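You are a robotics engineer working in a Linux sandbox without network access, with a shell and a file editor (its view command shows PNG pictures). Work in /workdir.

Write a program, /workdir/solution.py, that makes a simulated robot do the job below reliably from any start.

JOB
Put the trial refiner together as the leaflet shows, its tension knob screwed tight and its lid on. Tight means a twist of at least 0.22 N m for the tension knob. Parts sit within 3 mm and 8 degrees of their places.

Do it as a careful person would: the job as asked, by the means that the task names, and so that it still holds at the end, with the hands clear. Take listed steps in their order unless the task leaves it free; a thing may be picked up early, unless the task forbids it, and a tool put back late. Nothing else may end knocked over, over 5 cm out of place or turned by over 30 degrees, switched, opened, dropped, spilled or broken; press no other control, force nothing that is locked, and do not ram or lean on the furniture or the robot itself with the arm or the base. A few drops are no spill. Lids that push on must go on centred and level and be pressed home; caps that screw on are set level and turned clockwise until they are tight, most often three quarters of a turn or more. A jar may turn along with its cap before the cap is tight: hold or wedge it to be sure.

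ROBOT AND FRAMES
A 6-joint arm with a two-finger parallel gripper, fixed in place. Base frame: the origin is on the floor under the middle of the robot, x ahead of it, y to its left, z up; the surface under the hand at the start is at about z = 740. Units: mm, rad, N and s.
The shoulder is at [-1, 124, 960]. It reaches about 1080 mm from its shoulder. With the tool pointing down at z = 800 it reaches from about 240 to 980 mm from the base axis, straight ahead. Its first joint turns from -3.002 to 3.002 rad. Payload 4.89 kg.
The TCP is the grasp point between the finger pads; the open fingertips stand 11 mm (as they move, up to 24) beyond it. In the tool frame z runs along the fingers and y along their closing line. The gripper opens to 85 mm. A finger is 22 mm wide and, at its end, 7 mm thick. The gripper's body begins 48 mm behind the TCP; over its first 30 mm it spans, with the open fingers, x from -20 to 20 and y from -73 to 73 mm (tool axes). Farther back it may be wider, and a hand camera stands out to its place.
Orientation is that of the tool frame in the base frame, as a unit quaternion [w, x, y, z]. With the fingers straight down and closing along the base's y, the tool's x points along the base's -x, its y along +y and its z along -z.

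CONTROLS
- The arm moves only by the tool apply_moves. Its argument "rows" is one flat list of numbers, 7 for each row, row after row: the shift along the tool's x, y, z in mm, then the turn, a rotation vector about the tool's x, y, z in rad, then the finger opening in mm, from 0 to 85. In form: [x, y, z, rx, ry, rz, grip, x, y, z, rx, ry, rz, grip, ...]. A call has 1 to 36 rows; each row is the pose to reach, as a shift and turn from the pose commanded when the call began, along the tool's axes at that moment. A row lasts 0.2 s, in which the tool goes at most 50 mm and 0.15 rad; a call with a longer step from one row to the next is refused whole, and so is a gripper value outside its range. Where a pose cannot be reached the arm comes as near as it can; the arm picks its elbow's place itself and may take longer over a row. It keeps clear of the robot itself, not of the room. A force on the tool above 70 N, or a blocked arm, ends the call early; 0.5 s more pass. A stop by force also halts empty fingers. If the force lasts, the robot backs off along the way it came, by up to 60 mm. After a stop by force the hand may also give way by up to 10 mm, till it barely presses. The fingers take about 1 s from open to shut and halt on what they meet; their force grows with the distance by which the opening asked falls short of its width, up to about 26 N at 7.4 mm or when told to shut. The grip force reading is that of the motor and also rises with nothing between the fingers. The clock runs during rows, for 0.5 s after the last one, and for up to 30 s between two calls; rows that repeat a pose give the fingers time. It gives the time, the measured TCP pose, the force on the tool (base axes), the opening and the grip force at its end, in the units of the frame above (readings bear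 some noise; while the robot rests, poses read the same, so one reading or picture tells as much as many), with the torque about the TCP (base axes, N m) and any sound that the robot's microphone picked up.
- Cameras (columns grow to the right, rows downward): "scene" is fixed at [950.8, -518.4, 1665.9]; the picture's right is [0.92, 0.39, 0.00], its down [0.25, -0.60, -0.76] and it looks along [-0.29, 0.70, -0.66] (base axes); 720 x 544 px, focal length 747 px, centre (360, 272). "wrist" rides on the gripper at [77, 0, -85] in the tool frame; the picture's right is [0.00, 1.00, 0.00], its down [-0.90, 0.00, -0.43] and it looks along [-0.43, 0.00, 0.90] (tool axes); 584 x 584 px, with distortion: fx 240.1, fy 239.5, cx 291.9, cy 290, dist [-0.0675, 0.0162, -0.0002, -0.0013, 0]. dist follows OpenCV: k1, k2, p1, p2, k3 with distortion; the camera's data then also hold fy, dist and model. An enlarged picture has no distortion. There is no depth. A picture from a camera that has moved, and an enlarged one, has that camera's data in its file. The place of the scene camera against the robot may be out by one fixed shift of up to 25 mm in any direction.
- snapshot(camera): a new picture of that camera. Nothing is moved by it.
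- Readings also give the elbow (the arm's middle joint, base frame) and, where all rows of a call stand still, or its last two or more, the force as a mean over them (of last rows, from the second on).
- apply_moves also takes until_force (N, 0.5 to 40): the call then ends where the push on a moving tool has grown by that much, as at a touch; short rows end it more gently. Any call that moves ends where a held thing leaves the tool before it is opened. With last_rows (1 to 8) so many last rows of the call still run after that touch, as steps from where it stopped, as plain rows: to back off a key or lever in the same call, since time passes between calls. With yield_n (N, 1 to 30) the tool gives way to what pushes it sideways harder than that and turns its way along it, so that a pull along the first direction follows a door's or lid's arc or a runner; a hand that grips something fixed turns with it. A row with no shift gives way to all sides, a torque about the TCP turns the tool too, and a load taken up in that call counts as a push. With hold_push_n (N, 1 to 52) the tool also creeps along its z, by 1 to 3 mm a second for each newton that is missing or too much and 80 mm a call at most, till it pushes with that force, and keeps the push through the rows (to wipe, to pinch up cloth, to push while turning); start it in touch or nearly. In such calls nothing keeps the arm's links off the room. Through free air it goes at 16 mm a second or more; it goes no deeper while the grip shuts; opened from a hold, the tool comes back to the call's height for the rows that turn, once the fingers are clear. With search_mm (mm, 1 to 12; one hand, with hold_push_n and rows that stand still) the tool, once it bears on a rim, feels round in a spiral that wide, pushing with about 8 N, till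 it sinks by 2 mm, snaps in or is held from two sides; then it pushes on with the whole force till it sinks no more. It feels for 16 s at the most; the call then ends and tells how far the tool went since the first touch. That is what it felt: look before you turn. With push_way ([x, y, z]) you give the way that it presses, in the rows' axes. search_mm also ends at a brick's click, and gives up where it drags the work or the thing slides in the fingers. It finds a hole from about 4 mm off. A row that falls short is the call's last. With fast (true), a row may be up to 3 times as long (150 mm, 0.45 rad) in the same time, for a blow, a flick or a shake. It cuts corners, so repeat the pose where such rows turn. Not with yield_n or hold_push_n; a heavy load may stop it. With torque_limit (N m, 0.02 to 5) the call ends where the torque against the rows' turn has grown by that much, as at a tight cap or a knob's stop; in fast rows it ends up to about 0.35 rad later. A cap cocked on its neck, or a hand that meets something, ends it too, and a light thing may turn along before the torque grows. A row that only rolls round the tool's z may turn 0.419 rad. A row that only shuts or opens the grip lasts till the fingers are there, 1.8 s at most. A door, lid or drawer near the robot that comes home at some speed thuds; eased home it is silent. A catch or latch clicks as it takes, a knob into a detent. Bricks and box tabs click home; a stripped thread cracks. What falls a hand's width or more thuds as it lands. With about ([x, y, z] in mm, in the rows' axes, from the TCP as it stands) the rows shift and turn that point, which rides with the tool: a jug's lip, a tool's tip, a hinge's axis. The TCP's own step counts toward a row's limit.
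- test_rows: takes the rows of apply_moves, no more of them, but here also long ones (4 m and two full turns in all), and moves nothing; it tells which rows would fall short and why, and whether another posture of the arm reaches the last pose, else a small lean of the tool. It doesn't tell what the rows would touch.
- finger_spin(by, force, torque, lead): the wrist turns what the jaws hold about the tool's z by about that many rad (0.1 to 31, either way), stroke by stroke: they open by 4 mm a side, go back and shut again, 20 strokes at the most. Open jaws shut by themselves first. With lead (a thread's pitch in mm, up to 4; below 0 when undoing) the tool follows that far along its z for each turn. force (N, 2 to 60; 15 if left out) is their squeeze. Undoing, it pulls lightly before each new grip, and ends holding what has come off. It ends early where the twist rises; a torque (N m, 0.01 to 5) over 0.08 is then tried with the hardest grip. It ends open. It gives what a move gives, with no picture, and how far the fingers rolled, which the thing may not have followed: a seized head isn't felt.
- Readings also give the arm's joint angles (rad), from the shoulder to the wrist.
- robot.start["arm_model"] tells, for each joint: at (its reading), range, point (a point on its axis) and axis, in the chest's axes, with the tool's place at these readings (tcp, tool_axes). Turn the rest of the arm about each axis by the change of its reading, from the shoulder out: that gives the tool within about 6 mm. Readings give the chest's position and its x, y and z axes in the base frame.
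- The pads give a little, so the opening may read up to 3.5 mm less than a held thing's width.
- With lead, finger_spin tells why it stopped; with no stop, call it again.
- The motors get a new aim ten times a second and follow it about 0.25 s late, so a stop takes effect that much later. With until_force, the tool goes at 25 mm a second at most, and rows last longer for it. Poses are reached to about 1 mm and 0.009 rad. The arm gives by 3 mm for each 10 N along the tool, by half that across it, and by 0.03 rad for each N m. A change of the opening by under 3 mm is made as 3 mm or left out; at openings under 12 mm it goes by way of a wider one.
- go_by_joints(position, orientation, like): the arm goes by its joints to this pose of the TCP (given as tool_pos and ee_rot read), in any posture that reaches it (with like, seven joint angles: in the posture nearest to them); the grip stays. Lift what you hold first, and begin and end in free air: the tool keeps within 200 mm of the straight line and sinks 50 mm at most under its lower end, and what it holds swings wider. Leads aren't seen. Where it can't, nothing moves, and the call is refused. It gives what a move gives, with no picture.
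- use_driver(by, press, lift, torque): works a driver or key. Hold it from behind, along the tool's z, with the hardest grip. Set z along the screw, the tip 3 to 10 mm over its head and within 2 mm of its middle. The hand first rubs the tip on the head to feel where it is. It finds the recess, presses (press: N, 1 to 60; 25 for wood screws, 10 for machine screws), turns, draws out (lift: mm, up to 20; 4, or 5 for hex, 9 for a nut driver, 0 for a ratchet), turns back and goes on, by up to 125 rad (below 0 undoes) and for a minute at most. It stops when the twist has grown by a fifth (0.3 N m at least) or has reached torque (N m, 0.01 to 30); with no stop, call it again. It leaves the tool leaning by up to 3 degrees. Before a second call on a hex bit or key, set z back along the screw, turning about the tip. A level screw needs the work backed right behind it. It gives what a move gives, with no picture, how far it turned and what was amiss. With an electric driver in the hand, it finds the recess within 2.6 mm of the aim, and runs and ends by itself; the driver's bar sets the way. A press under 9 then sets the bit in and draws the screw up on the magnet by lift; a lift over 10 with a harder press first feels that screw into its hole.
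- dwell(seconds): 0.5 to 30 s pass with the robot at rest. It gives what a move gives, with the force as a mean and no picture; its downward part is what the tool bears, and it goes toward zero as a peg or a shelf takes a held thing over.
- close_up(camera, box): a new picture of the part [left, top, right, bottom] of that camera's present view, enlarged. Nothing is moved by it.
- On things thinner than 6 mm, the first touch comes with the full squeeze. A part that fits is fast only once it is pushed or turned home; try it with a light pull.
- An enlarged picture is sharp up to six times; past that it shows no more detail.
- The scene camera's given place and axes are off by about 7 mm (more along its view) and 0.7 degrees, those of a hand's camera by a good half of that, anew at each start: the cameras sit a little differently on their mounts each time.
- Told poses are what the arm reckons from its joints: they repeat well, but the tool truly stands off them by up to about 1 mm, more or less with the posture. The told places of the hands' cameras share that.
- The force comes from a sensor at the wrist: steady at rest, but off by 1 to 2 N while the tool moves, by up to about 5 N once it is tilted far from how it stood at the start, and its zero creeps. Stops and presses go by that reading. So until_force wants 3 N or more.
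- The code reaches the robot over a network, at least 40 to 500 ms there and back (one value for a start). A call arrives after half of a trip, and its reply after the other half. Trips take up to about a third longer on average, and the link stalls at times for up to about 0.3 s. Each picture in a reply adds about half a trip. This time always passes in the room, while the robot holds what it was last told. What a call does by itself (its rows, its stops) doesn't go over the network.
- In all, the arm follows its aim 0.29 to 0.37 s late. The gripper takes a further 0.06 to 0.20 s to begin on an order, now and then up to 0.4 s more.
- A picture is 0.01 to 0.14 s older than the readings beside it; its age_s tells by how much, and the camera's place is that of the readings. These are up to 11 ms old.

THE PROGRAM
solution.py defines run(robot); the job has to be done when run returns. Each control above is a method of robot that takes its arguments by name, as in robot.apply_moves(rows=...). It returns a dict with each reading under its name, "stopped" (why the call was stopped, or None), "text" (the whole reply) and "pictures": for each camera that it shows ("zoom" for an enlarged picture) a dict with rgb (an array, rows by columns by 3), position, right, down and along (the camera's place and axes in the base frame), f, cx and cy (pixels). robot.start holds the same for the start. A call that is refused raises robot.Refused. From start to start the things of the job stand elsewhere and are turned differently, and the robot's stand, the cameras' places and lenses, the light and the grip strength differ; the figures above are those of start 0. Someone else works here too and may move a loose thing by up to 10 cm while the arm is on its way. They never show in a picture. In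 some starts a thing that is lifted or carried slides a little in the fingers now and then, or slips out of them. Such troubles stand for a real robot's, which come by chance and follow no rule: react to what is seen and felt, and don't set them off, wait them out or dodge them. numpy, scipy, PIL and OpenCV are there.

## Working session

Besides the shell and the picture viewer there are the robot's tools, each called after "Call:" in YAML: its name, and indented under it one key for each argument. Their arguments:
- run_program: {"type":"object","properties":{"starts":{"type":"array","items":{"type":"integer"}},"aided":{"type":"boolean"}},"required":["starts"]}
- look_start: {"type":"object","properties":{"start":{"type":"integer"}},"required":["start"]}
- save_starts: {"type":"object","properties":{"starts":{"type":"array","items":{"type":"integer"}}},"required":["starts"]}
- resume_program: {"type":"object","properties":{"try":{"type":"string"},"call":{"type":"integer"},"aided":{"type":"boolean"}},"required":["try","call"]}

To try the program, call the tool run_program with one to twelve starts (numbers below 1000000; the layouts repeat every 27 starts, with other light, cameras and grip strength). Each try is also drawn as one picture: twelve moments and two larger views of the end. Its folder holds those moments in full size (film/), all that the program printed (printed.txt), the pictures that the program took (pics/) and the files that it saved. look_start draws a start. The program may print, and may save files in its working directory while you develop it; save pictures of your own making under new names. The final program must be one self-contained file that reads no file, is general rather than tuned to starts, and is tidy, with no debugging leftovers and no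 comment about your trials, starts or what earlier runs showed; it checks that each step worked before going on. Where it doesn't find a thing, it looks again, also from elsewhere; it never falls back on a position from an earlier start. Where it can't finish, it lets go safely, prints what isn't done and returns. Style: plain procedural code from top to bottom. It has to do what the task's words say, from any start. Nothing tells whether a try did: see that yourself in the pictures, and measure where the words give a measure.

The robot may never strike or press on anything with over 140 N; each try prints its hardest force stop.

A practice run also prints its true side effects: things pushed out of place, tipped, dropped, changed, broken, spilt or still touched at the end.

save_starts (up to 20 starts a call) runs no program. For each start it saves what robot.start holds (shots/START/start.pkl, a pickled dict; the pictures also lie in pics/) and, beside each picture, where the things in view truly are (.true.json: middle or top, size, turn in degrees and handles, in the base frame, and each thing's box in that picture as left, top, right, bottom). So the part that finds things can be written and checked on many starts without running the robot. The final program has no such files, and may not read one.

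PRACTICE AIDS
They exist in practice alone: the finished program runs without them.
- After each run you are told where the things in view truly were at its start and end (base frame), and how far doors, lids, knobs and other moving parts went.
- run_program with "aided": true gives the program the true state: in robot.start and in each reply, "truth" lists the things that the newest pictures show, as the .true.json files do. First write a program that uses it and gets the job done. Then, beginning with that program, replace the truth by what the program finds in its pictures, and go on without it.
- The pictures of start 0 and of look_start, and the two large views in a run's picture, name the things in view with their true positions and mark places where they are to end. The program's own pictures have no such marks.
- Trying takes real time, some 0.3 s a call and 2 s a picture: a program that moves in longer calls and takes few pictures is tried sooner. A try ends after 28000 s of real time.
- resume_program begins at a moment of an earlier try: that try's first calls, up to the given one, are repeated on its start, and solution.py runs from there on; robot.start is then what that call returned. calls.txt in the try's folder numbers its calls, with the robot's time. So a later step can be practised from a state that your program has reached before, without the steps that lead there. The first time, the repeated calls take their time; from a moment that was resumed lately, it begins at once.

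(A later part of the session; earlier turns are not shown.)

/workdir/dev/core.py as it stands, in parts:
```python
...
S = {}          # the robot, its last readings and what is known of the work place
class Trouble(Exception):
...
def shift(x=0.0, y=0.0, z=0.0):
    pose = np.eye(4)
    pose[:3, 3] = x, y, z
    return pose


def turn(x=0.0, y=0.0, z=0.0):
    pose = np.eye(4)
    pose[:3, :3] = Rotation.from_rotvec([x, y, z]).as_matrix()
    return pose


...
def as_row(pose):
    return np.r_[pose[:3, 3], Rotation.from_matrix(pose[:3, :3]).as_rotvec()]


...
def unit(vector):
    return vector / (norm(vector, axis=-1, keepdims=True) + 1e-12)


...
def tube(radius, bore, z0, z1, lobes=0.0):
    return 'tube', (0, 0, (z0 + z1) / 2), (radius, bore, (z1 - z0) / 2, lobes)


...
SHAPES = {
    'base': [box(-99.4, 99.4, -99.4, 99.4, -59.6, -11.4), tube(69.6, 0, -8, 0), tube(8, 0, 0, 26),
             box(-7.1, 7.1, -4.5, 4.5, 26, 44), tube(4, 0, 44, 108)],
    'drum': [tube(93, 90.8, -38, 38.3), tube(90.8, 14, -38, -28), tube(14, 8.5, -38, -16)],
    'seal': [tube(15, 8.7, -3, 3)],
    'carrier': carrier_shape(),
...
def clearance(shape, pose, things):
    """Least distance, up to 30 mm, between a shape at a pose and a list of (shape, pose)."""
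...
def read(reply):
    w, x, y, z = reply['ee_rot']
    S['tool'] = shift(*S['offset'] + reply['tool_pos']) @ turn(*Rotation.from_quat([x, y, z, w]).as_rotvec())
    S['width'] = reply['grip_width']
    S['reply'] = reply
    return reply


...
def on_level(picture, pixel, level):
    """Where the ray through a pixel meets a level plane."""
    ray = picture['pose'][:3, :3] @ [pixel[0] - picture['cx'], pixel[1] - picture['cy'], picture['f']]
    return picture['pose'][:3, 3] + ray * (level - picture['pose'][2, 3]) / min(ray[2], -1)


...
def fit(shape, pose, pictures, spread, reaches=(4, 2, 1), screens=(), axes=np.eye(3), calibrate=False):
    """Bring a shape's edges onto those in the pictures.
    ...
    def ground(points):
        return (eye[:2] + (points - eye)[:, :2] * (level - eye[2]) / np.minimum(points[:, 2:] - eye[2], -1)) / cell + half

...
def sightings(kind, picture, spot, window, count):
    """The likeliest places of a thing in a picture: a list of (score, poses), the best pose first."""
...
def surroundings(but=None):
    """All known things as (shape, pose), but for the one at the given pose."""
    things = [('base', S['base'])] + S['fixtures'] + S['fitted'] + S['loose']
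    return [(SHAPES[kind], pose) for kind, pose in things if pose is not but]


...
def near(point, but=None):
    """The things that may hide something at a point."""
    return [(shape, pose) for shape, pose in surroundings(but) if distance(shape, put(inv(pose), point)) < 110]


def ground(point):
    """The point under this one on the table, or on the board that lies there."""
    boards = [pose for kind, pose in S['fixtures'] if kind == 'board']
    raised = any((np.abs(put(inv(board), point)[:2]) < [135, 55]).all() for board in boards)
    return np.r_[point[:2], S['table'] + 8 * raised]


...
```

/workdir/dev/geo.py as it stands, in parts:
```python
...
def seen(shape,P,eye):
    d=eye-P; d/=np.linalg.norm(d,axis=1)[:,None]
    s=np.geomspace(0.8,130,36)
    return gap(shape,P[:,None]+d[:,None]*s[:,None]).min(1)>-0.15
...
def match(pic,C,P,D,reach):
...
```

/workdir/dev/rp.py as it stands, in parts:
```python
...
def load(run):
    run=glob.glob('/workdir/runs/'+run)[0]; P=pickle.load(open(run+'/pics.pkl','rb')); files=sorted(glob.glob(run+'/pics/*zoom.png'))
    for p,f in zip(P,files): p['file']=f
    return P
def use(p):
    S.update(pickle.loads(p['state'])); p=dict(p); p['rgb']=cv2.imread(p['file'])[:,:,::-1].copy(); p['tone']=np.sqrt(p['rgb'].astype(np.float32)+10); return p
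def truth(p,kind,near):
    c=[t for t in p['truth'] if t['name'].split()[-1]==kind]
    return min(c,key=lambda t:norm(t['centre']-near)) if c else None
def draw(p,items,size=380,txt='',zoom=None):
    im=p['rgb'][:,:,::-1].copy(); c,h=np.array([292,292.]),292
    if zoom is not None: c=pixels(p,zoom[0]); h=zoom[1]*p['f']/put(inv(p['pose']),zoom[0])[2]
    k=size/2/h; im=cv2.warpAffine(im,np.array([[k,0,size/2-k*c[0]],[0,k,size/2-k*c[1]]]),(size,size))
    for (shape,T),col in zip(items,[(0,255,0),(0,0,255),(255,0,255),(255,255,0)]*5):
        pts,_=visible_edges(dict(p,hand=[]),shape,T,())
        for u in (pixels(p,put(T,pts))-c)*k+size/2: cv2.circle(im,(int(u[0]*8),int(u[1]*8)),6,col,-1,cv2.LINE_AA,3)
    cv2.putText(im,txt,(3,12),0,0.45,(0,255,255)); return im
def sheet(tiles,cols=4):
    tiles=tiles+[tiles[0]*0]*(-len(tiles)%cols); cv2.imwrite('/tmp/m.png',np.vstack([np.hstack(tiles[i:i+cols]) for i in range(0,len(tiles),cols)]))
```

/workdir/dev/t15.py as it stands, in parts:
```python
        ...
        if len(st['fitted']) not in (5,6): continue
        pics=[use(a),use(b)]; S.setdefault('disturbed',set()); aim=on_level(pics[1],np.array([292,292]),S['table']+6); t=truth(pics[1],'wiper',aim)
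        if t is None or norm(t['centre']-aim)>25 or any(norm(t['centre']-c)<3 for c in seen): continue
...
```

```bash
cd /workdir/dev; cat > t16.py <<'E'
from rp import *
tiles=[]
for run in sorted(glob.glob('/workdir/runs/028*')):
    A=load(run.split('/')[-1])
    for a in A:
        if a['label']!='regauge': continue
        st=pickle.loads(a['state'])
        if st['held']['kind']!='wiper': continue
        p=use(a); T=S['tool']@S['held']['held']; t=truth(p,'wiper',T[:3,3])
        tiles.append(draw(p,[(SHAPES['wiper'],T)],230,'%s n%d t%d/%d'%(run[-3:],a['n'],np.degrees(np.arccos(T[2,2])),t['tilt'])))
print(len(tiles)); sheet(tiles[:35],7)
E
python3 t16.py
```

```text
/workdir/dev/t16.py:10: RuntimeWarning: invalid value encountered in arccos
  tiles.append(draw(p,[(SHAPES['wiper'],T)],230,'%s n%d t%d/%d'%(run[-3:],a['n'],np.degrees(np.arccos(T[2,2])),t['tilt'])))
Traceback (most recent call last):
  File "/workdir/dev/t16.py", line 10, in <module>
    tiles.append(draw(p,[(SHAPES['wiper'],T)],230,'%s n%d t%d/%d'%(run[-3:],a['n'],np.degrees(np.arccos(T[2,2])),t['tilt'])))
                                                  ~~~~~~~~~~~~~~~^~~~~~~~~~~~~~~~~~~~~~~~~~~~~~~~~~~~~~~~~~~~~~~~~~~~~~~~~~
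ValueError: cannot convert float NaN to integer
```

View /tmp/m.png

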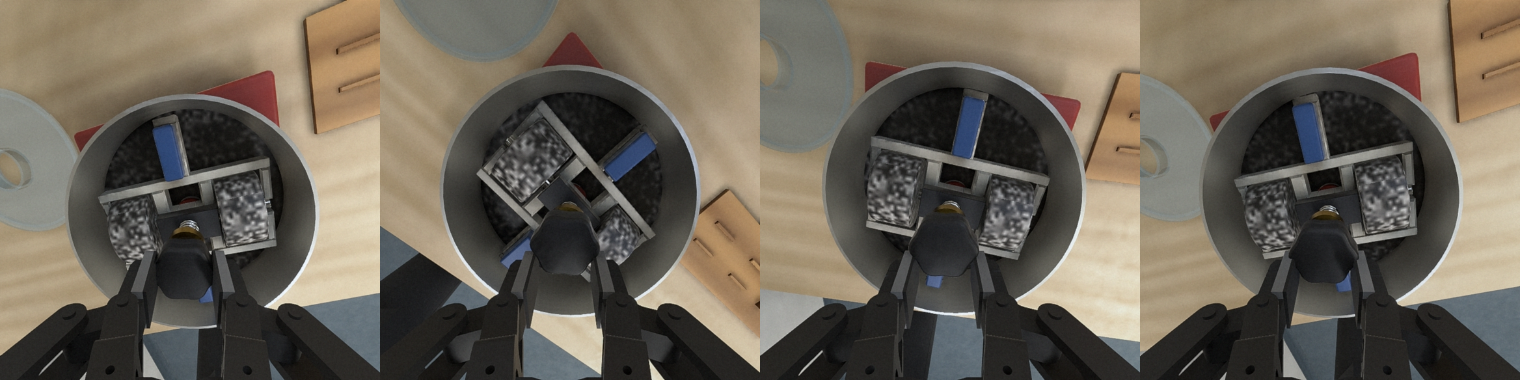

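```bash
cd /workdir/dev; sed -i 's/np.arccos(T\[2,2\])/np.arccos(min(1,T[2,2]))/' t16.py; python3 t16.py
```

```text
30
```

View /tmp/m.png

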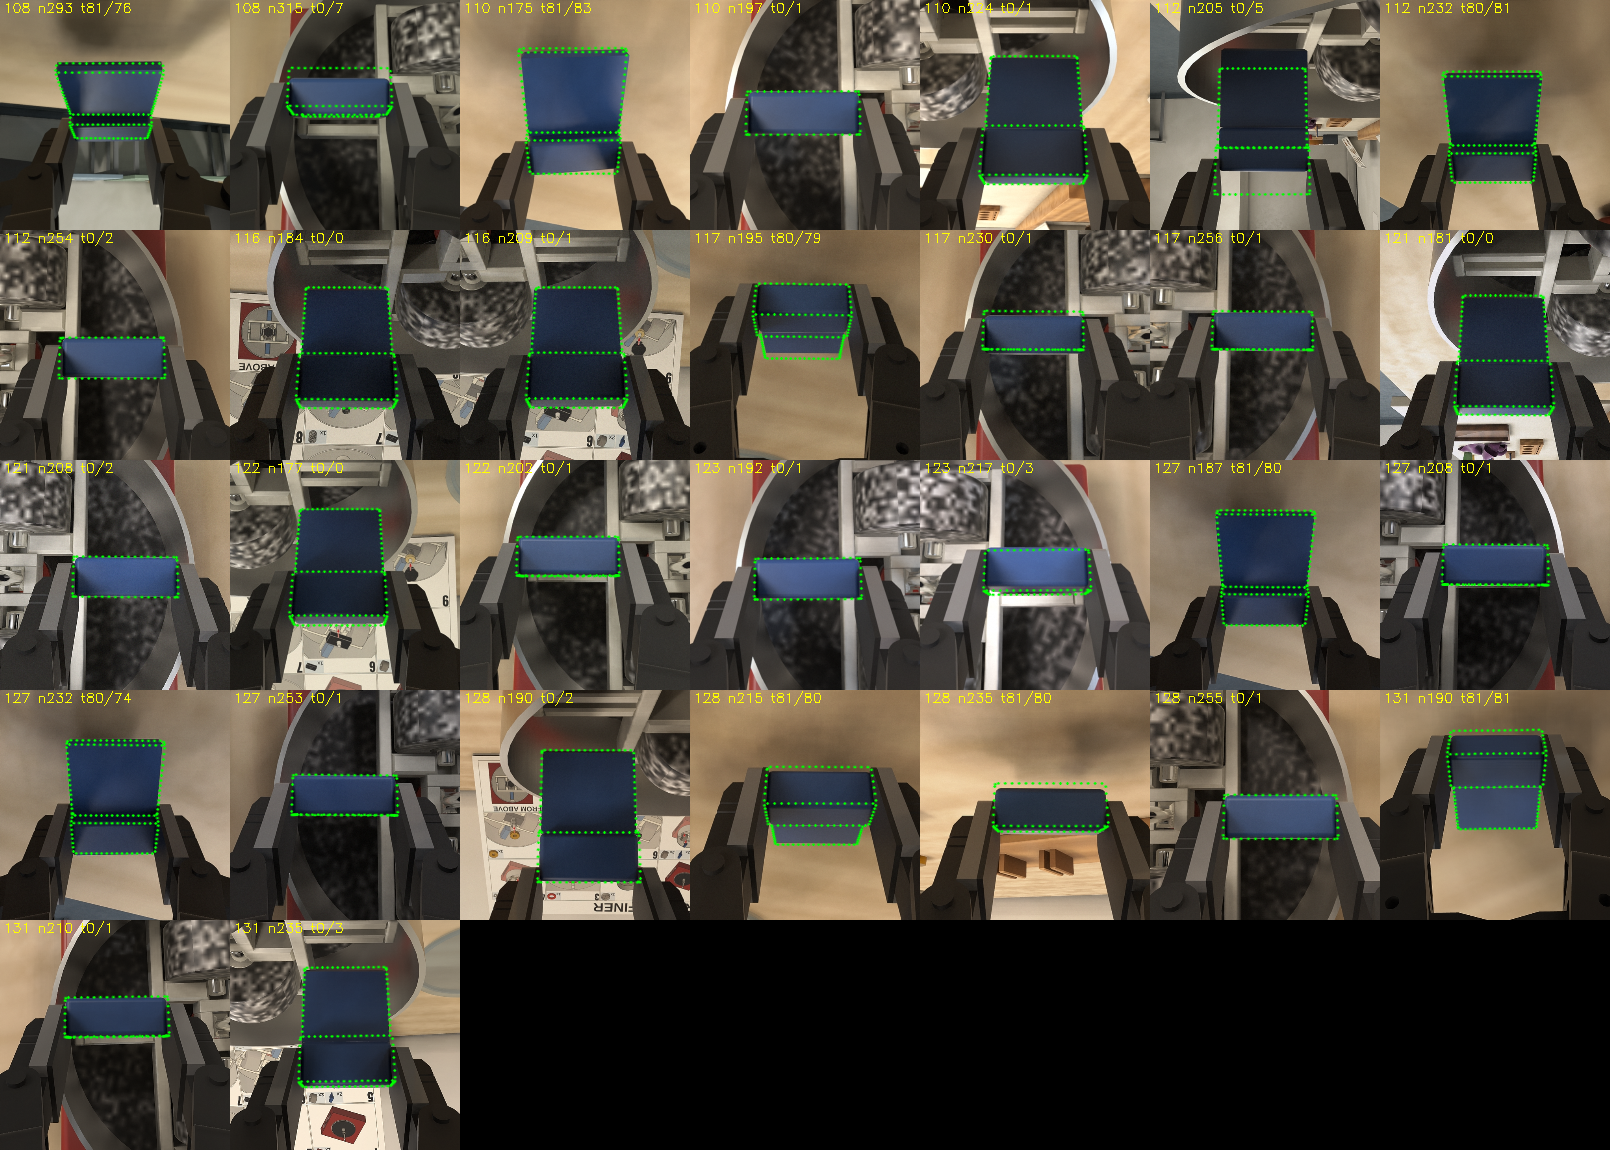

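```bash
cd /workdir; python3 - <<'E'
import glob,re
for f in sorted(glob.glob('runs/028*/log.txt')):
    L=open(f).read().split('\n'); kind=None; out=[]
    for l in L:
        m=re.match(r'\s*\d+\s+\d+ (\w+) measured',l)
        if m: kind=m.group(1)
        if kind=='wiper':
            l2=re.sub(' +',' ',l)
            if 'follow' in l: out.append('F'+l2.split('follow')[1].replace('tilt','t').replace('dyaw','y').replace('err',''))
            elif 'guard' in l: out.append('G'+re.findall(r'\[[^\]]*\]',l2)[1])
            elif 'lowered' in l: out.append('L'+l2.split()[-1]+' |')
    print(f[14:17],' '.join(out))
E
```

```text
108 G[0.6, 0.5, -1.4] L2.6 | F -0.8  [1.2 0.1 0.4] y 1 t 0/0 G[0.4, -0.1, 2.4] L30.3 |
110 G[-0.1, 0.3, 1.7] L2.8 | F 1.3  [-0.6 0.4 -0.9] y 0 t 0/0 L24.4 | F 1.4  [-0.3 0.5 -0.9] y 0 t 0/0 L24.0 |
112 F -0.0  [-0.5 -0.6 0.9] y -0 t 0/0 L15.8 | G[-1.1, 0.7, 1.5] L0.5 | F -0.4  [-0.6 -0.7 0.9] y -1 t 0/0 L26.2 |
116 F 1.0  [ 1.3 -0.8 -0.1] y -1 t 0/0 G[1.4, -2.9, 3.5] L30.0 | F 2.0  [ 0.9 -0.9 -0.1] y 0 t 0/0 L24.7 |
117 G[0.0, 3.7, 1.1] L4.4 | F -0.4  [ 1. -0.3 0.1] y -0 t 0/0 L24.1 | F 0.3  [ 1.1 -0.6 0.1] y -0 t 0/0 L25.8 |
121 F 0.7  [-0. -0.8 -0.5] y -1 t 0/0 L23.6 | F 1.1  [-0.7 -1.2 -0.5] y -0 t 0/0 L23.9 |
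122 F 0.0  [-0.4 -0.8 -0.1] y -0 t 0/0 L26.4 | F 0.2  [-0.1 -0.4 -0.1] y -0 t 0/0 L23.6 |
123 F -0.6  [-0.1 -1.9 -0.3] y -0 t 0/0 L25.8 | F -0.6  [-0.5 -1.8 -0.3] y -0 t 0/0 L23.5 |
125 
127 G[1.1, -0.4, 1.7] L0.2 | F -1.8  [0.4 0.3 0.3] y 0 t 0/0 L23.8 | G[1.5, -0.5, 1.0] L3.8 | F -1.8  [0.4 0.1 0.3] y 0 t 0/0 L25.6 |
128 F 1.1  [ 0.1 -0.9 -0.2] y 0 t 0/0 L16.0 | G[-0.4, 0.1, 2.8] L1.1 | L-1.3 | F 1.7  [ 0.6 -1.9 -0.2] y -0 t 0/0 L26.6 |
131 G[0.4, -0.6, 0.8] L0.0 | F 0.2  [0.9 0.4 0.3] y 0 t 0/0 L26.4 | F 0.6  [1.1 0.6 0.3] y -0 t 0/0 L25.4 |
```

```bash
cd /workdir; python3 - <<'E'
import glob,re,collections
D=collections.defaultdict(list); P=collections.defaultdict(list); G=collections.defaultdict(list)
for f in sorted(glob.glob('runs/028*/log.txt')):
    kind=None; s=''
    for l in open(f):
        m=re.match(r'\s*\d+\s+\d+ (\w+) measured',l)
        if m: kind=m.group(1); s=''
        if 'search_mm' in l: s+='s'
        if 'lowered' in l: D[kind].append(l.split()[-1]+s); s=''
        if 'picked' in l: G[kind].append(l.split()[-1])
        if re.search('seen \w+ 0',l):
            v=re.findall(r'\[([^\]]*)\]',l)[0].split(); P[kind].append(l.split()[4]+':'+v[2])
for k in D: print(k,'L',' '.join(D[k])); print('    seen',' '.join(P[k])); print('    grip',' '.join(G[k]))
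E
grep -h "lid measured" -A12 runs/028_start116/log.txt | cut -c1-170 | tail -12
```

```text
drum L 1.2 0.8 0.4 0.6 0.6 0.8 1.1 0.7 0.7 0.6 0.3
    seen 0.69:0.1 0.68:0.2 0.68:0. 0.71:-0. 0.69:0.5 0.77:-0. 0.73:-0.1 0.58:0.4 0.72:0.3 0.71:0.3 0.71:-0.1
    grip 4.1 4.2 3.5 3.1 4.0 3.7 2.9 2.9 3.9 3.9 4.1 2.8 3.8
seal L 14.1 13.5 15.6 13.2 16.3 14.0 14.3 11.9 13.9 16.0
    seen 0.98:4.2 0.98:3.8 0.88:3.1 0.99:4.7 0.98:2.4 0.99:2.1 0.98:0.9
    grip 29.6 29.9 30.0 27.7 27.5 29.5 29.9 27.6 27.6 27.8 29.6 30.1
carrier L 2.2 1.5 1.0 3.3 3.5 1.0 0.1 0.5 0.8 2.3 0.2
    seen 0.80:0.5 0.86:0.1 0.86:0.1 0.81:0.6 0.81:0.8 0.88:0.1 0.86:0.1 0.81:-0.1 0.84:0.4 0.87:0.4 0.86:-0.1
    grip 24.1 24.3 24.2 24.1 24.5 23.9 24.0 23.9 24.1 24.0 24.1
roller L 10.4 9.8 8.6 10.0 2.3 9.8 10.1 10.0 9.9 10.1 10.5 9.3 12.1 9.6 10.0 10.6 9.6 10.4 9.9 9.3 7.9 10.0
    seen 0.71:3.2 0.72:0.9 0.74:1.6 0.75:1.5 0.74:0.9 0.64:2.8 0.78:0.3 0.83:2.2 0.79:2.2 0.73:0.9 0.79:0.4 0.85:0.5 0.76:0.8 0.74:1.1 0.73:1. 0.67:0.5 0.75:0. 0.78:0.6 0.80:1.4 0.83:1.4 0.84:1. 0.87:1.2
    grip 59.8 59.8 60.0 60.0 60.5 60.5 59.8 59.8 59.5 59.5 60.0 60.0 59.6 59.5 60.5 60.1 60.1 59.9 59.9 59.6 60.0 59.8 59.8
wiper L 2.6 30.3 2.8 24.4 24.0 15.8 0.5 26.2 30.0 24.7 4.4 24.1 25.8 23.6 23.9 26.4 23.6 25.8 23.5 0.2 23.8 3.8 25.6 16.0 1.1 -1.3 26.6 0.0 26.4 25.4
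    seen 0.60:5.7 0.56:5.7 0.57:-0.4 0.57:0.2 0.59:0.1 0.57:-0.1 0.59:-0.6 0.57:0.7 0.56:0.1 0.56:-0.6 0.77:0.4 0.74:0.1 0.81:-0.1 0.62:0. 0.76:0.2 0.77:-1. 0.71:0.6 0.64:1.4 0.80:0.1 0.77:0.3 0.78:-1.3 0.71:-1. 0.68:0.9 0.67:1. 0.71:0.9 0.72:0.9 0.70:1.6 0.73:0.2 0.80:-0.2 0.74:-0.5
    grip 36.7 36.7 38.0 37.2 36.9 36.7 37.1 36.7 36.7 37.1 37.2 36.8 36.8 36.8 37.3 36.8 36.7 36.7 36.9 36.9 36.6 37.4 37.4 36.6 36.8 36.8 36.8 36.8 36.8 36.8 37.1
block L 0.6s 0.6 1.3 1.6s 0.7 0.0 1.1s 0.9 1.0 0.8
    seen 0.87:2. 0.88:0.7 0.91:1.7 0.87:1.9 0.89:0.3 0.90:0.7 0.80:0.8 0.94:0.5 0.92:1.3 0.76:1.5
    grip 23.9 24.2 24.2 24.1 24.0 24.0 23.9 24.0 24.0 23.9 24.1 24.0 24.1
spring L -0.4 -0.3 0.4 -0.6 0.1 -0.4 0.5 1.0 -0.3 -0.4
    seen 0.81:1.6 0.85:1.3 0.79:1.5 0.87:2.2 0.83:0.5 0.89:0.6 0.92:1.5 0.87:1.3 0.82:1.7 0.85:1.4
    grip 17.9 17.6 17.7 18.0 17.7 16.8 17.7 17.8 17.6 17.8
collar L 1.9 1.6 1.8 1.9 1.2 0.8 1.4 1.2 0.9 1.4
    seen 0.96:1.6 0.94:1.5 0.95:1.2 0.97:1.5 0.98:0.9 0.94:0.5 0.97:1.6 0.94:0.6 0.94:1.4 0.95:1.
    grip 25.8 25.7 25.5 25.5 26.0 25.9 25.5 25.9 25.6 25.2
knob L 0.7 0.5 0.5 0.7 0.4 0.3 -0.8 -0.8 0.2 -0.7 0.1 -0.0
    seen 0.93:1.4 0.71:0.6 0.94:1.3 0.88:1.1 0.92:0.2 0.88:-0. 0.87:1. 0.86:0.5 0.93:1.4 0.91:0.4
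    grip 31.9 32.0 32.0 32.0 32.0 32.0 31.9 31.9 32.0 31.8 32.0 31.8
lid L 0.4 0.4 4.8 0.7 -0.5 0.6 0.5 0.0 0.7 4.4
    seen 0.65:0.4 0.70:0.4 0.64:4. 0.65:0.7 0.78:0.4 0.68:0.3 0.60:0.6 0.68:0.2 0.69:0.6 0.77:3.1
    grip 52.1 53.8 52.0 52.8 54.1 53.3 54.1 53.3 54.0 52.8
 360 1092 lid measured 0.54 err [-0.1 -0.5  0.1] dyaw 0 tilt 0/0 moved 0
 360 1092   plan seats=1 cost 0.0 lean 0
 365 1106   picked 52.0 52.0
 370 1115   in hand [0. 0. 0.] [0. 0. 0.] err [ 0.5 -0.2 -0.2] dyaw 0 tilt 0/0
 372 1118    stop apply_moves stopped in row 24: guard [482.6, -385.0, 919.1] [0.3, 0.0, -0.5] 52.0
 372 1124   lowered to 4.8
 373 1126   pushed 107.9 {} [-1.4, 2.4, 13.1]
 380 1141   seen lid 0.64 [-0.1 -1.   4. ] [1.2 1.6 0. ] | seat err [ 0.6  0.4 -3.1] dyaw 0 tilt 0/2
 380 1141 end; real 2342 s, cpu 99 s<stdin>:11: SyntaxWarning: invalid escape sequence '\w'
```

```bash
cd /workdir/dev; nproc; cat > t17.py <<'E'
from rp import *
from multiprocessing import Pool
def job(run):
    A=load(run.split('/')[-1]); out=[]
    for a in A:
        if a['label']!='regauge': continue
        st=pickle.loads(a['state'])
        if st['held']['kind']!='wiper' or (a['tool']@st['held']['held'])[2,2]<.9: continue
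        p=use(a); held=S['held']['held']; tool=S['tool']; axes=tool[:3,:3]; t=truth(p,'wiper',(tool@held)[:3,3]); kind='wiper'
        firm, support = fit(SHAPES[kind], tool @ held, [p], [0.7, 0.5, 0.7, 0.01, 0.02, 0.01], (1.5, 1, 0.7), axes=axes)
        spread, tips = [2, 0.3, 5, 0.02, 0.2, 0.02], [turn(y=tip) for tip in (0, 0.25, -0.25)]
        slid, better = max((fit(SHAPES[kind], shift(z=-down) @ tool @ tip @ held, [p], spread, (8, 5, 3, 2, 1, 0.7), axes=axes) for down in (0, 6) for tip in tips), key=lambda r: r[1])
        v=abs(unit((tool@held-p['pose'])[:3,3])@(tool@held)[:3,2])
        out.append('%s n%d view %.2f true tilt %d err0 %s | firm %.2f slid %.2f rot %.0f err %s'%(run[-3:],a['n'],v,t['tilt'],np.round((tool@held)[:3,3]-t['centre'],1),support,better,np.degrees(as_row(inv(tool)@slid@inv(held))[4]),np.round(slid[:3,3]-t['centre'],1)))
    return out
with Pool(4) as P: R=sum(P.map(job,sorted(glob.glob('/workdir/runs/028*')+glob.glob('/workdir/runs/023*'))),[])
print('\n'.join(sorted(R,key=lambda s:s.split()[3])))
E
time OMP_NUM_THREADS=1 python3 t17.py
```

```text
2
112 n205 view 0.09 true tilt 5 err0 [-0.7  1.6 10.1] | firm 0.30 slid 0.95 rot 5 err [-0.4 -0.1  1.2]
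128 n190 view 0.18 true tilt 2 err0 [-1.  -0.7  1. ] | firm 0.94 slid 0.98 rot 1 err [ 0.4 -1.8  0.8]
107 n201 view 0.29 true tilt 2 err0 [ 0.7 -1.   0.9] | firm 0.68 slid 0.85 rot -1 err [ 0.2 -0.3  2.5]
107 n207 view 0.29 true tilt 1 err0 [-0.6 -0.5  1.8] | firm 0.77 slid 0.82 rot 1 err [-0.1 -1.   1.5]
131 n235 view 0.33 true tilt 3 err0 [-0.2  2.4 -0.5] | firm 0.60 slid 0.83 rot 4 err [1.2 0.2 0.1]
t86 n267 view 0.34 true tilt 3 err0 [-1.1  1.   1. ] | firm 0.70 slid 0.72 rot -0 err [-4.2  4.1 -0.7]
t82 n218 view 0.40 true tilt 1 err0 [ 0.4 -0.1  0.6] | firm 0.74 slid 0.79 rot 3 err [ 3.4 -3.2 -1.4]
t88 n176 view 0.40 true tilt 0 err0 [-1.1 -0.4  0.1] | firm 0.81 slid 0.84 rot 3 err [-0.9 -5.1 -1. ]
121 n181 view 0.40 true tilt 0 err0 [-0.6 -0.6 -0. ] | firm 0.79 slid 0.83 rot 2 err [ 2.6 -4.5 -1.2]
t84 n181 view 0.41 true tilt 0 err0 [0.5 0.9 1.4] | firm 0.62 slid 0.76 rot 2 err [-2.9 -2.8  0.7]
110 n224 view 0.41 true tilt 1 err0 [-0.2 -0.3 -0. ] | firm 0.75 slid 0.77 rot 3 err [-2.7 -3.4 -0.8]
116 n184 view 0.41 true tilt 0 err0 [0.2 0.3 1.4] | firm 0.83 slid 0.84 rot -1 err [0.4 0.  2.3]
116 n209 view 0.41 true tilt 1 err0 [ 0. -0.  1.] | firm 0.80 slid 0.79 rot 3 err [ 3.8 -3.8 -0.6]
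122 n177 view 0.43 true tilt 0 err0 [-0.2 -0.3  0.3] | firm 0.83 slid 0.85 rot -1 err [-1.2 -0.9  1.3]
107 n174 view 0.95 true tilt 1 err0 [ 0.9 -1.2  0.3] | firm 0.62 slid 0.64 rot -9 err [ 1.  -1.1 -7.8]
t82 n193 view 0.96 true tilt 1 err0 [ 0.7 -0.1 -0.2] | firm 0.66 slid 0.85 rot 21 err [-7.1  7.6 -5. ]
t84 n207 view 0.96 true tilt 1 err0 [-0.5 -0.3 -0.5] | firm 0.62 slid 0.80 rot 22 err [-7.2 -7.4 -2.9]
108 n315 view 0.98 true tilt 7 err0 [0.8 0.  1.5] | firm 0.51 slid 0.98 rot 16 err [-1.7  2.6  0.9]
t93 n211 view 0.99 true tilt 2 err0 [ 1.5 -0.5 -0. ] | firm 0.92 slid 0.91 rot -4 err [ 2.6 -2.1  0.5]
123 n217 view 0.99 true tilt 3 err0 [-0.3 -1.3  0.1] | firm 0.91 slid 0.94 rot -4 err [-0.4 -1.2 -3.7]
t86 n188 view 1.00 true tilt 1 err0 [-0.3  0.3 -0.4] | firm 0.97 slid 0.97 rot -1 err [-0.   0.   0.3]
t88 n202 view 1.00 true tilt 1 err0 [-0.4 -1.7 -1.1] | firm 0.84 slid 0.92 rot -0 err [-0.5 -0.  -3.9]
t93 n270 view 1.00 true tilt 1 err0 [ 0.  -0.2 -0.1] | firm 0.93 slid 0.99 rot -3 err [-0.7  0.8 -2.5]
110 n197 view 1.00 true tilt 1 err0 [-0.8  0.2  0.1] | firm 0.98 slid 1.00 rot -3 err [-1.5 -0.7 -2.8]
112 n254 view 1.00 true tilt 2 err0 [-0.5 -0.6  2.2] | firm 0.93 slid 0.99 rot -3 err [-0.7 -1.9 -0.4]
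117 n230 view 1.00 true tilt 1 err0 [-0.1  1.3 -0.4] | firm 0.99 slid 0.96 rot -1 err [ 1.5 -0.   2.3]
117 n256 view 1.00 true tilt 1 err0 [ 0.4  0.1 -0.1] | firm 0.98 slid 0.98 rot -2 err [ 1.1 -0.5 -3. ]
121 n208 view 1.00 true tilt 2 err0 [-0.5 -0.6 -0.3] | firm 0.97 slid 1.00 rot -2 err [ 0.1 -1.3 -3.2]
122 n202 view 1.00 true tilt 1 err0 [-0.2 -0.2  0.1] | firm 0.98 slid 0.99 rot 7 err [-2.9 -2.2 -0.7]
123 n192 view 1.00 true tilt 1 err0 [ 0.1 -1.1  0.8] | firm 0.97 slid 1.00 rot -3 err [ 1.  -2.  -1.9]
127 n208 view 1.00 true tilt 1 err0 [-0.5 -0.6  0.3] | firm 0.90 slid 0.99 rot -1 err [-0.6 -0.4 -3.2]
127 n253 view 1.00 true tilt 1 err0 [-0.3 -0.7  1.1] | firm 0.94 slid 0.99 rot -2 err [-0.7 -0.1 -2. ]
128 n255 view 1.00 true tilt 1 err0 [ 0.7 -0.9 -0.1] | firm 0.97 slid 0.99 rot -3 err [ 1.7 -2.  -2. ]
131 n210 view 1.00 true tilt 1 err0 [1.2 0.7 1.2] | firm 0.98 slid 0.98 rot 7 err [-0.7  3.3 -0.1]
real	0m8.018s
user	0m14.183s
sys	0m0.192s
```

```bash
cd /workdir/dev; cat > t18.py <<'E'
from rp import *
from multiprocessing import Pool
ORD=['drum', 'seal', 'carrier', 'roller', 'roller', 'wiper', 'wiper', 'block', 'spring', 'collar', 'knob', 'lid']
def job(run):
    A=load(run.split('/')[-1]); out=[]; seen=[]
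    for a,b in zip(A,A[1:]):
        if a['label']!='measure' or b['label']!='measure' or b['n']-a['n']>5: continue
        st=pickle.loads(b['state']); kind=ORD[len(st['fitted'])]
        if kind not in sys.argv[1:]: continue
        pics=[use(a),use(b)]; S.setdefault('disturbed',set()); aim=on_level(pics[1],np.array([292,292]),S['table']+6); t=truth(pics[1],kind,aim)
        if t is None or norm(t['centre']-aim)>25 or any(norm(t['centre']-c)<3 for c in seen): continue
        c=np.array(t['centre']); seen.append(c); sg=sightings(kind,pics[0],ground(c),20,1)
        if not sg: continue
        guess=min((p for k,p in S['loose'] if k==kind),key=lambda p:norm(p[:3,3]-c)); scr=near(c,guess); starts=[]
        for pose in sg[0][1]:
            if len(starts)<6 and all(norm(as_row(inv(o)@pose)[3:])>.3 for o in starts): starts.append(pose)
        def best(sp,pre=lambda p:p): return max((fit(SHAPES[kind],pre(p),pics,sp,(6,4,2.5,1.5,1),scr) for p in starts),key=lambda x:x[1])
        V=[best([4,4,.7,.004,.004,.1]),best([4,4,.05,.004,.004,.1])]
        if kind=='wiper':
            V+=[best([4,4,.05,.002,.002,.1],lambda p:shift(z=.8)@p@turn(y=np.radians(9))),best([4,4,4,.15,.15,.1])]
            room=clearance([tube(30,0,3,5)],shift(*ground(c)),surroundings(guess))
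            out.append('%s t%d z%d room%.0f: '%(run[-3:],t['tilt'],c[2],room)+' '.join('%.2f(%.0f,%.1f)'%(s,np.degrees(np.arccos(p[2,2])),norm(p[:3,3]-c)) for p,s in V))
        else: out.append(kind+' '+' '.join('%.2f %.1f %.1f |'%(s,norm((p[:3,3]-c)[:2]),p[2,3]-c[2]) for p,s in V))
    return out
with Pool(2) as P: R=sum(P.map(job,sorted(glob.glob('/workdir/runs/028*')+glob.glob('/workdir/runs/023*'))),[])
if 'wiper' in sys.argv: print('\n'.join(sorted(R,key=lambda s:s.split()[1])))
else:
    for k in sys.argv[1:]:
        M=np.array([[float(v) for v in r.replace('|','').split()[1:]] for r in R if r.startswith(k)]); print(k,len(M),'mean',M.mean(0),'max',np.abs(M).max(0),'min',M.min(0)[[0,3]])
E
OMP_NUM_THREADS=1 python3 t18.py wiper; OMP_NUM_THREADS=1 python3 t18.py seal collar block spring knob carrier lid drum
```

```text
116 t72 z752 room-4: 0.42(81,6.3) 0.41(81,6.7) 0.42(90,5.1) 0.56(72,1.2)
128 t80 z753 room-2: 0.56(81,2.2) 0.58(81,2.0) 0.42(90,2.5) 0.64(79,2.4)
107 t81 z746 room22: 0.56(81,0.7) 0.51(81,0.8) 0.47(90,1.0) 0.60(81,0.7)
t82 t81 z746 room20: 0.73(81,0.9) 0.74(81,0.9) 0.64(90,1.0) 0.74(81,1.0)
t82 t81 z746 room30: 0.69(81,0.8) 0.68(81,1.0) 0.60(90,1.3) 0.70(80,0.8)
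t82 t81 z746 room30: 0.51(81,1.1) 0.51(81,1.1) 0.52(90,0.3) 0.55(81,1.0)
t84 t81 z746 room18: 0.62(81,1.3) 0.66(81,1.1) 0.55(90,1.5) 0.63(80,1.6)
t84 t81 z746 room30: 0.60(81,0.5) 0.59(81,0.5) 0.64(90,1.3) 0.66(80,1.8)
t86 t81 z746 room30: 0.66(81,1.1) 0.62(81,0.8) 0.63(90,0.6) 0.68(80,1.4)
t88 t81 z746 room16: 0.73(81,0.6) 0.72(81,0.6) 0.64(90,1.5) 0.73(84,0.8)
t88 t81 z746 room30: 0.62(81,0.7) 0.66(81,1.1) 0.69(90,1.1) 0.78(80,1.6)
t93 t81 z754 room-4: 0.48(81,7.9) 0.46(81,8.5) 0.46(90,7.5) 0.76(83,0.1)
t93 t81 z754 room-2: 0.60(81,0.8) 0.58(81,0.8) 0.49(90,1.2) 0.65(80,0.9)
t93 t81 z746 room30: 0.69(81,0.9) 0.68(81,0.8) 0.63(90,1.0) 0.70(80,0.8)
108 t81 z746 room30: 0.65(81,1.4) 0.66(81,1.5) 0.61(90,1.5) 0.69(86,1.3)
108 t81 z746 room30: 0.53(81,1.8) 0.54(81,1.8) 0.61(90,1.9) 0.63(77,2.8)
110 t81 z746 room30: 0.67(81,0.7) 0.65(81,0.9) 0.60(90,0.9) 0.61(83,0.8)
110 t81 z746 room30: 0.66(81,1.3) 0.65(81,1.3) 0.62(90,1.1) 0.69(82,1.4)
110 t81 z746 room30: 0.74(81,1.2) 0.67(81,0.8) 0.65(90,0.5) 0.75(82,1.4)
112 t81 z754 room3: 0.58(81,1.9) 0.56(81,1.5) 0.48(90,2.1) 0.59(81,2.2)
112 t81 z746 room16: 0.63(81,1.4) 0.63(81,1.3) 0.69(90,2.2) 0.62(81,1.5)
112 t81 z746 room30: 0.66(81,0.8) 0.61(81,1.4) 0.52(90,2.0) 0.62(82,0.7)
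116 t81 z746 room23: 0.75(81,0.6) 0.75(81,0.5) 0.66(90,0.9) 0.76(82,0.6)
117 t81 z746 room13: 0.53(81,1.5) 0.50(81,1.2) 0.38(90,1.6) 0.54(81,1.9)
117 t81 z746 room30: 0.76(81,1.0) 0.76(81,1.0) 0.64(90,1.8) 0.74(80,1.0)
117 t81 z746 room30: 0.68(81,0.4) 0.69(81,0.5) 0.56(90,1.3) 0.69(81,0.5)
117 t81 z746 room10: 0.70(81,1.2) 0.70(81,1.2) 0.61(90,2.0) 0.70(80,1.4)
121 t81 z754 room1: 0.74(81,1.2) 0.73(81,1.2) 0.68(90,1.2) 0.72(84,1.5)
121 t81 z746 room30: 0.71(81,1.2) 0.69(81,1.1) 0.71(90,1.1) 0.72(82,1.3)
122 t81 z746 room23: 0.63(81,0.6) 0.63(81,0.5) 0.55(90,1.1) 0.62(81,0.6)
122 t81 z746 room30: 0.74(81,0.8) 0.70(81,0.5) 0.73(90,0.9) 0.71(80,1.0)
123 t81 z746 room22: 0.69(81,1.9) 0.70(81,1.9) 0.51(90,0.8) 0.68(81,1.9)
123 t81 z746 room26: 0.52(81,1.3) 0.53(81,1.3) 0.37(90,2.0) 0.57(78,1.6)
127 t81 z746 room8: 0.66(81,1.8) 0.70(81,1.7) 0.62(90,1.9) 0.74(83,1.6)
127 t81 z746 room30: 0.62(81,1.2) 0.62(81,1.2) 0.63(90,1.6) 0.69(81,1.2)
128 t81 z746 room30: 0.67(81,1.5) 0.67(81,1.4) 0.67(90,1.5) 0.72(83,1.5)
128 t81 z746 room30: 0.70(81,1.3) 0.70(81,1.3) 0.64(90,2.0) 0.68(80,1.5)
131 t81 z746 room30: 0.76(81,1.0) 0.75(81,1.1) 0.67(90,1.7) 0.75(79,1.1)
131 t81 z746 room30: 0.64(81,1.8) 0.64(81,1.8) 0.59(90,2.1) 0.61(80,1.9)
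128 t90 z747 room30: 0.47(81,1.4) 0.55(81,1.5) 0.70(90,1.4) 0.66(92,1.3)
107 t93 z750 room30: 0.48(81,5.0) 0.48(81,5.0) 0.50(90,3.9) 0.69(95,1.3)
t86 t93 z749 room-4: 0.43(81,3.4) 0.43(81,3.6) 0.53(90,2.9) 0.74(96,1.3)
131 t94 z750 room-4: 0.57(81,4.2) 0.56(81,4.0) 0.53(90,3.0) 0.72(94,1.6)
127 t95 z749 room-4: 0.57(81,3.0) 0.58(81,2.8) 0.46(90,2.6) 0.72(99,1.3)
seal 28 mean [0.92 1.12 1.22 0.78 1.15 0.03] max [0.97 2.1  2.4  0.96 2.   1.  ] min [0.82 0.67]
collar 16 mean [ 0.91  0.91  0.85  0.76  1.04 -0.19] max [0.96 1.4  1.9  0.95 1.5  1.  ] min [0.74 0.61]
block 19 mean [ 0.86  0.96  0.57  0.79  1.02 -0.12] max [0.96 1.7  1.5  0.92 1.7  1.  ] min [0.72 0.55]
spring 17 mean [ 0.65  1.11 -0.15  0.65  1.1  -0.22] max [0.76 2.2  1.1  0.75 2.1  1.  ] min [0.52 0.53]
knob 19 mean [ 0.9   0.93 -0.35  0.88  0.95 -0.22] max [0.97 1.4  1.5  0.97 1.4  1.  ] min [0.77 0.67]
carrier 18 mean [ 0.78  1.08  0.09  0.76  1.08 -0.09] max [0.85 2.1  1.5  0.85 2.   1.  ] min [0.66 0.65]
lid 15 mean [ 0.51  1.03  0.19  0.5   1.03 -0.17] max [0.7 2.1 1.3 0.7 2.1 1. ] min [0.33 0.32]/workdir/dev/t18.py:29: RuntimeWarning: Mean of empty slice.
  M=np.array([[float(v) for v in r.replace('|','').split()[1:]] for r in R if r.startswith(k)]); print(k,len(M),'mean',M.mean(0),'max',np.abs(M).max(0),'min',M.min(0)[[0,3]])
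numpy/_core/_methods.py:144: RuntimeWarning: invalid value encountered in scalar divide
  ret = ret.dtype.type(ret / rcount)
Traceback (most recent call last):
  File "/workdir/dev/t18.py", line 29, in <module>
    M=np.array([[float(v) for v in r.replace('|','').split()[1:]] for r in R if r.startswith(k)]); print(k,len(M),'mean',M.mean(0),'max',np.abs(M).max(0),'min',M.min(0)[[0,3]])
                                                                                                                                         ~~~~~~~~~~~~~^^^
ValueError: zero-size array to reduction operation maximum which has no identity
```

```bash
cd /workdir/dev; cat > t19.py <<'E'
from rp import *
from multiprocessing import Pool
import collections
def job(run):
    A=load(run.split('/')[-1]); out=[]
    for a in A:
        if a['label']!='regauge': continue
        st=pickle.loads(a['state']); kind=st['held']['kind']
        if kind=='wiper': continue
        p=use(a); held=S['held']['held']; tool=S['tool']; axes=tool[:3,:3]; t=truth(p,kind,(tool@held)[:3,3])
        firm, support = fit(SHAPES[kind], tool @ held, [p], [0.7, 0.5, 0.7, 0.01, 0.02, 0.01], (1.5, 1, 0.7), axes=axes)
        if kind == 'drum':
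            held, spread, tips = inv(tool) @ firm, [3, 3, 5, 0.05, 0.05, 0.02], [turn(x=tip) for tip in (0, 0.07, -0.07)]
        else:
            spread, tips = [2, 0.3, 5, 0.02, 0.2, 0.02], [turn(y=tip) for tip in (0, 0.25, -0.25)]
        slid, better = max((fit(SHAPES[kind], shift(z=-down) @ tool @ tip @ held, [p], spread, (8, 5, 3, 2, 1, 0.7), axes=axes) for down in (0, 6) for tip in tips), key=lambda r: r[1])
        out.append((kind,'%.2f/%.2f(%.0f/%.0f)'%(support,better,norm((tool@held)[:3,3]-t['centre']),norm(slid[:3,3]-t['centre']))))
    return out
with Pool(2) as P: R=sum(P.map(job,sorted(glob.glob('/workdir/runs/%s*'%sys.argv[1]))),[])
D=collections.defaultdict(list)
for k,s in R: D[k].append(s)
for k in D: print(k,' '.join(sorted(D[k])))
E
OMP_NUM_THREADS=1 python3 t19.py 028
```

```text
drum 0.21/0.24(54/54) 0.22/0.70(8/1) 0.49/0.84(2/1) 0.73/0.69(2/2) 0.73/0.75(2/2) 0.74/0.76(2/2) 0.77/0.77(1/1) 0.79/0.79(1/1) 0.79/0.84(2/2) 0.80/0.81(2/2) 0.84/0.87(1/1) 0.85/0.85(1/1)
seal 0.90/0.90(2/2) 0.93/0.93(2/1) 0.93/0.93(2/1) 0.93/0.93(2/2) 0.94/0.94(3/2) 0.95/0.95(2/2) 0.95/0.95(2/2) 0.96/0.96(1/1) 0.96/0.96(2/2) 0.96/0.97(1/1) 0.98/0.98(1/1)
carrier 0.73/0.73(1/1) 0.76/0.77(2/2) 0.77/0.77(1/2) 0.77/0.77(2/2) 0.77/0.78(2/1) 0.78/0.78(1/1) 0.79/0.79(1/1) 0.79/0.80(1/1) 0.79/0.80(1/1) 0.82/0.82(1/1) 0.85/0.84(2/1)
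roller 0.34/0.85(7/2) 0.80/0.81(2/2) 0.80/0.83(1/2) 0.80/0.84(1/1) 0.81/0.80(2/2) 0.84/0.85(1/1) 0.84/0.86(1/2) 0.84/0.87(1/1) 0.84/0.87(1/2) 0.85/0.82(2/2) 0.85/0.86(1/1) 0.85/0.87(1/1) 0.86/0.87(1/0) 0.86/0.88(1/1) 0.87/0.89(1/2) 0.88/0.90(0/1) 0.88/0.90(2/2) 0.89/0.89(0/1) 0.89/0.90(3/2) 0.90/0.86(1/1) 0.93/0.91(1/1) 0.94/0.95(1/1)
block 0.86/0.79(2/2) 0.87/0.88(1/2) 0.90/0.91(1/1) 0.93/0.93(1/1) 0.96/0.99(1/2) 0.97/0.95(2/1) 0.98/0.97(2/2) 0.98/0.98(1/1) 0.99/0.99(1/1) 1.00/1.00(1/1)
spring 0.91/0.93(2/5) 0.91/0.96(1/2) 0.92/0.95(2/2) 0.92/0.99(1/6) 0.93/0.96(1/1) 0.93/0.98(1/5) 0.95/0.91(1/5) 0.95/0.94(1/5) 0.95/0.99(1/2) 0.96/0.91(1/2)
collar 0.94/0.99(2/1) 0.97/0.99(2/2) 0.98/0.98(1/1) 0.98/0.98(2/2) 0.99/0.99(1/1) 0.99/1.00(2/2) 0.99/1.00(2/3) 1.00/1.00(1/1) 1.00/1.00(2/1) 1.00/1.00(2/2)
knob 0.73/0.71(1/1) 0.73/0.75(2/2) 0.74/0.73(1/1) 0.74/0.76(0/1) 0.74/0.76(2/2) 0.74/0.80(1/5) 0.77/0.77(1/2) 0.77/0.78(1/1) 0.78/0.74(1/1) 0.80/0.83(1/1) 0.80/0.84(1/1) 0.82/0.81(1/1)
lid 0.60/0.60(1/1) 0.63/0.62(1/1) 0.68/0.66(1/1) 0.70/0.70(1/1) 0.70/0.71(1/2) 0.73/0.73(1/1) 0.74/0.74(1/1) 0.77/0.77(1/1) 0.77/0.77(1/2) 0.79/0.80(2/1)
```

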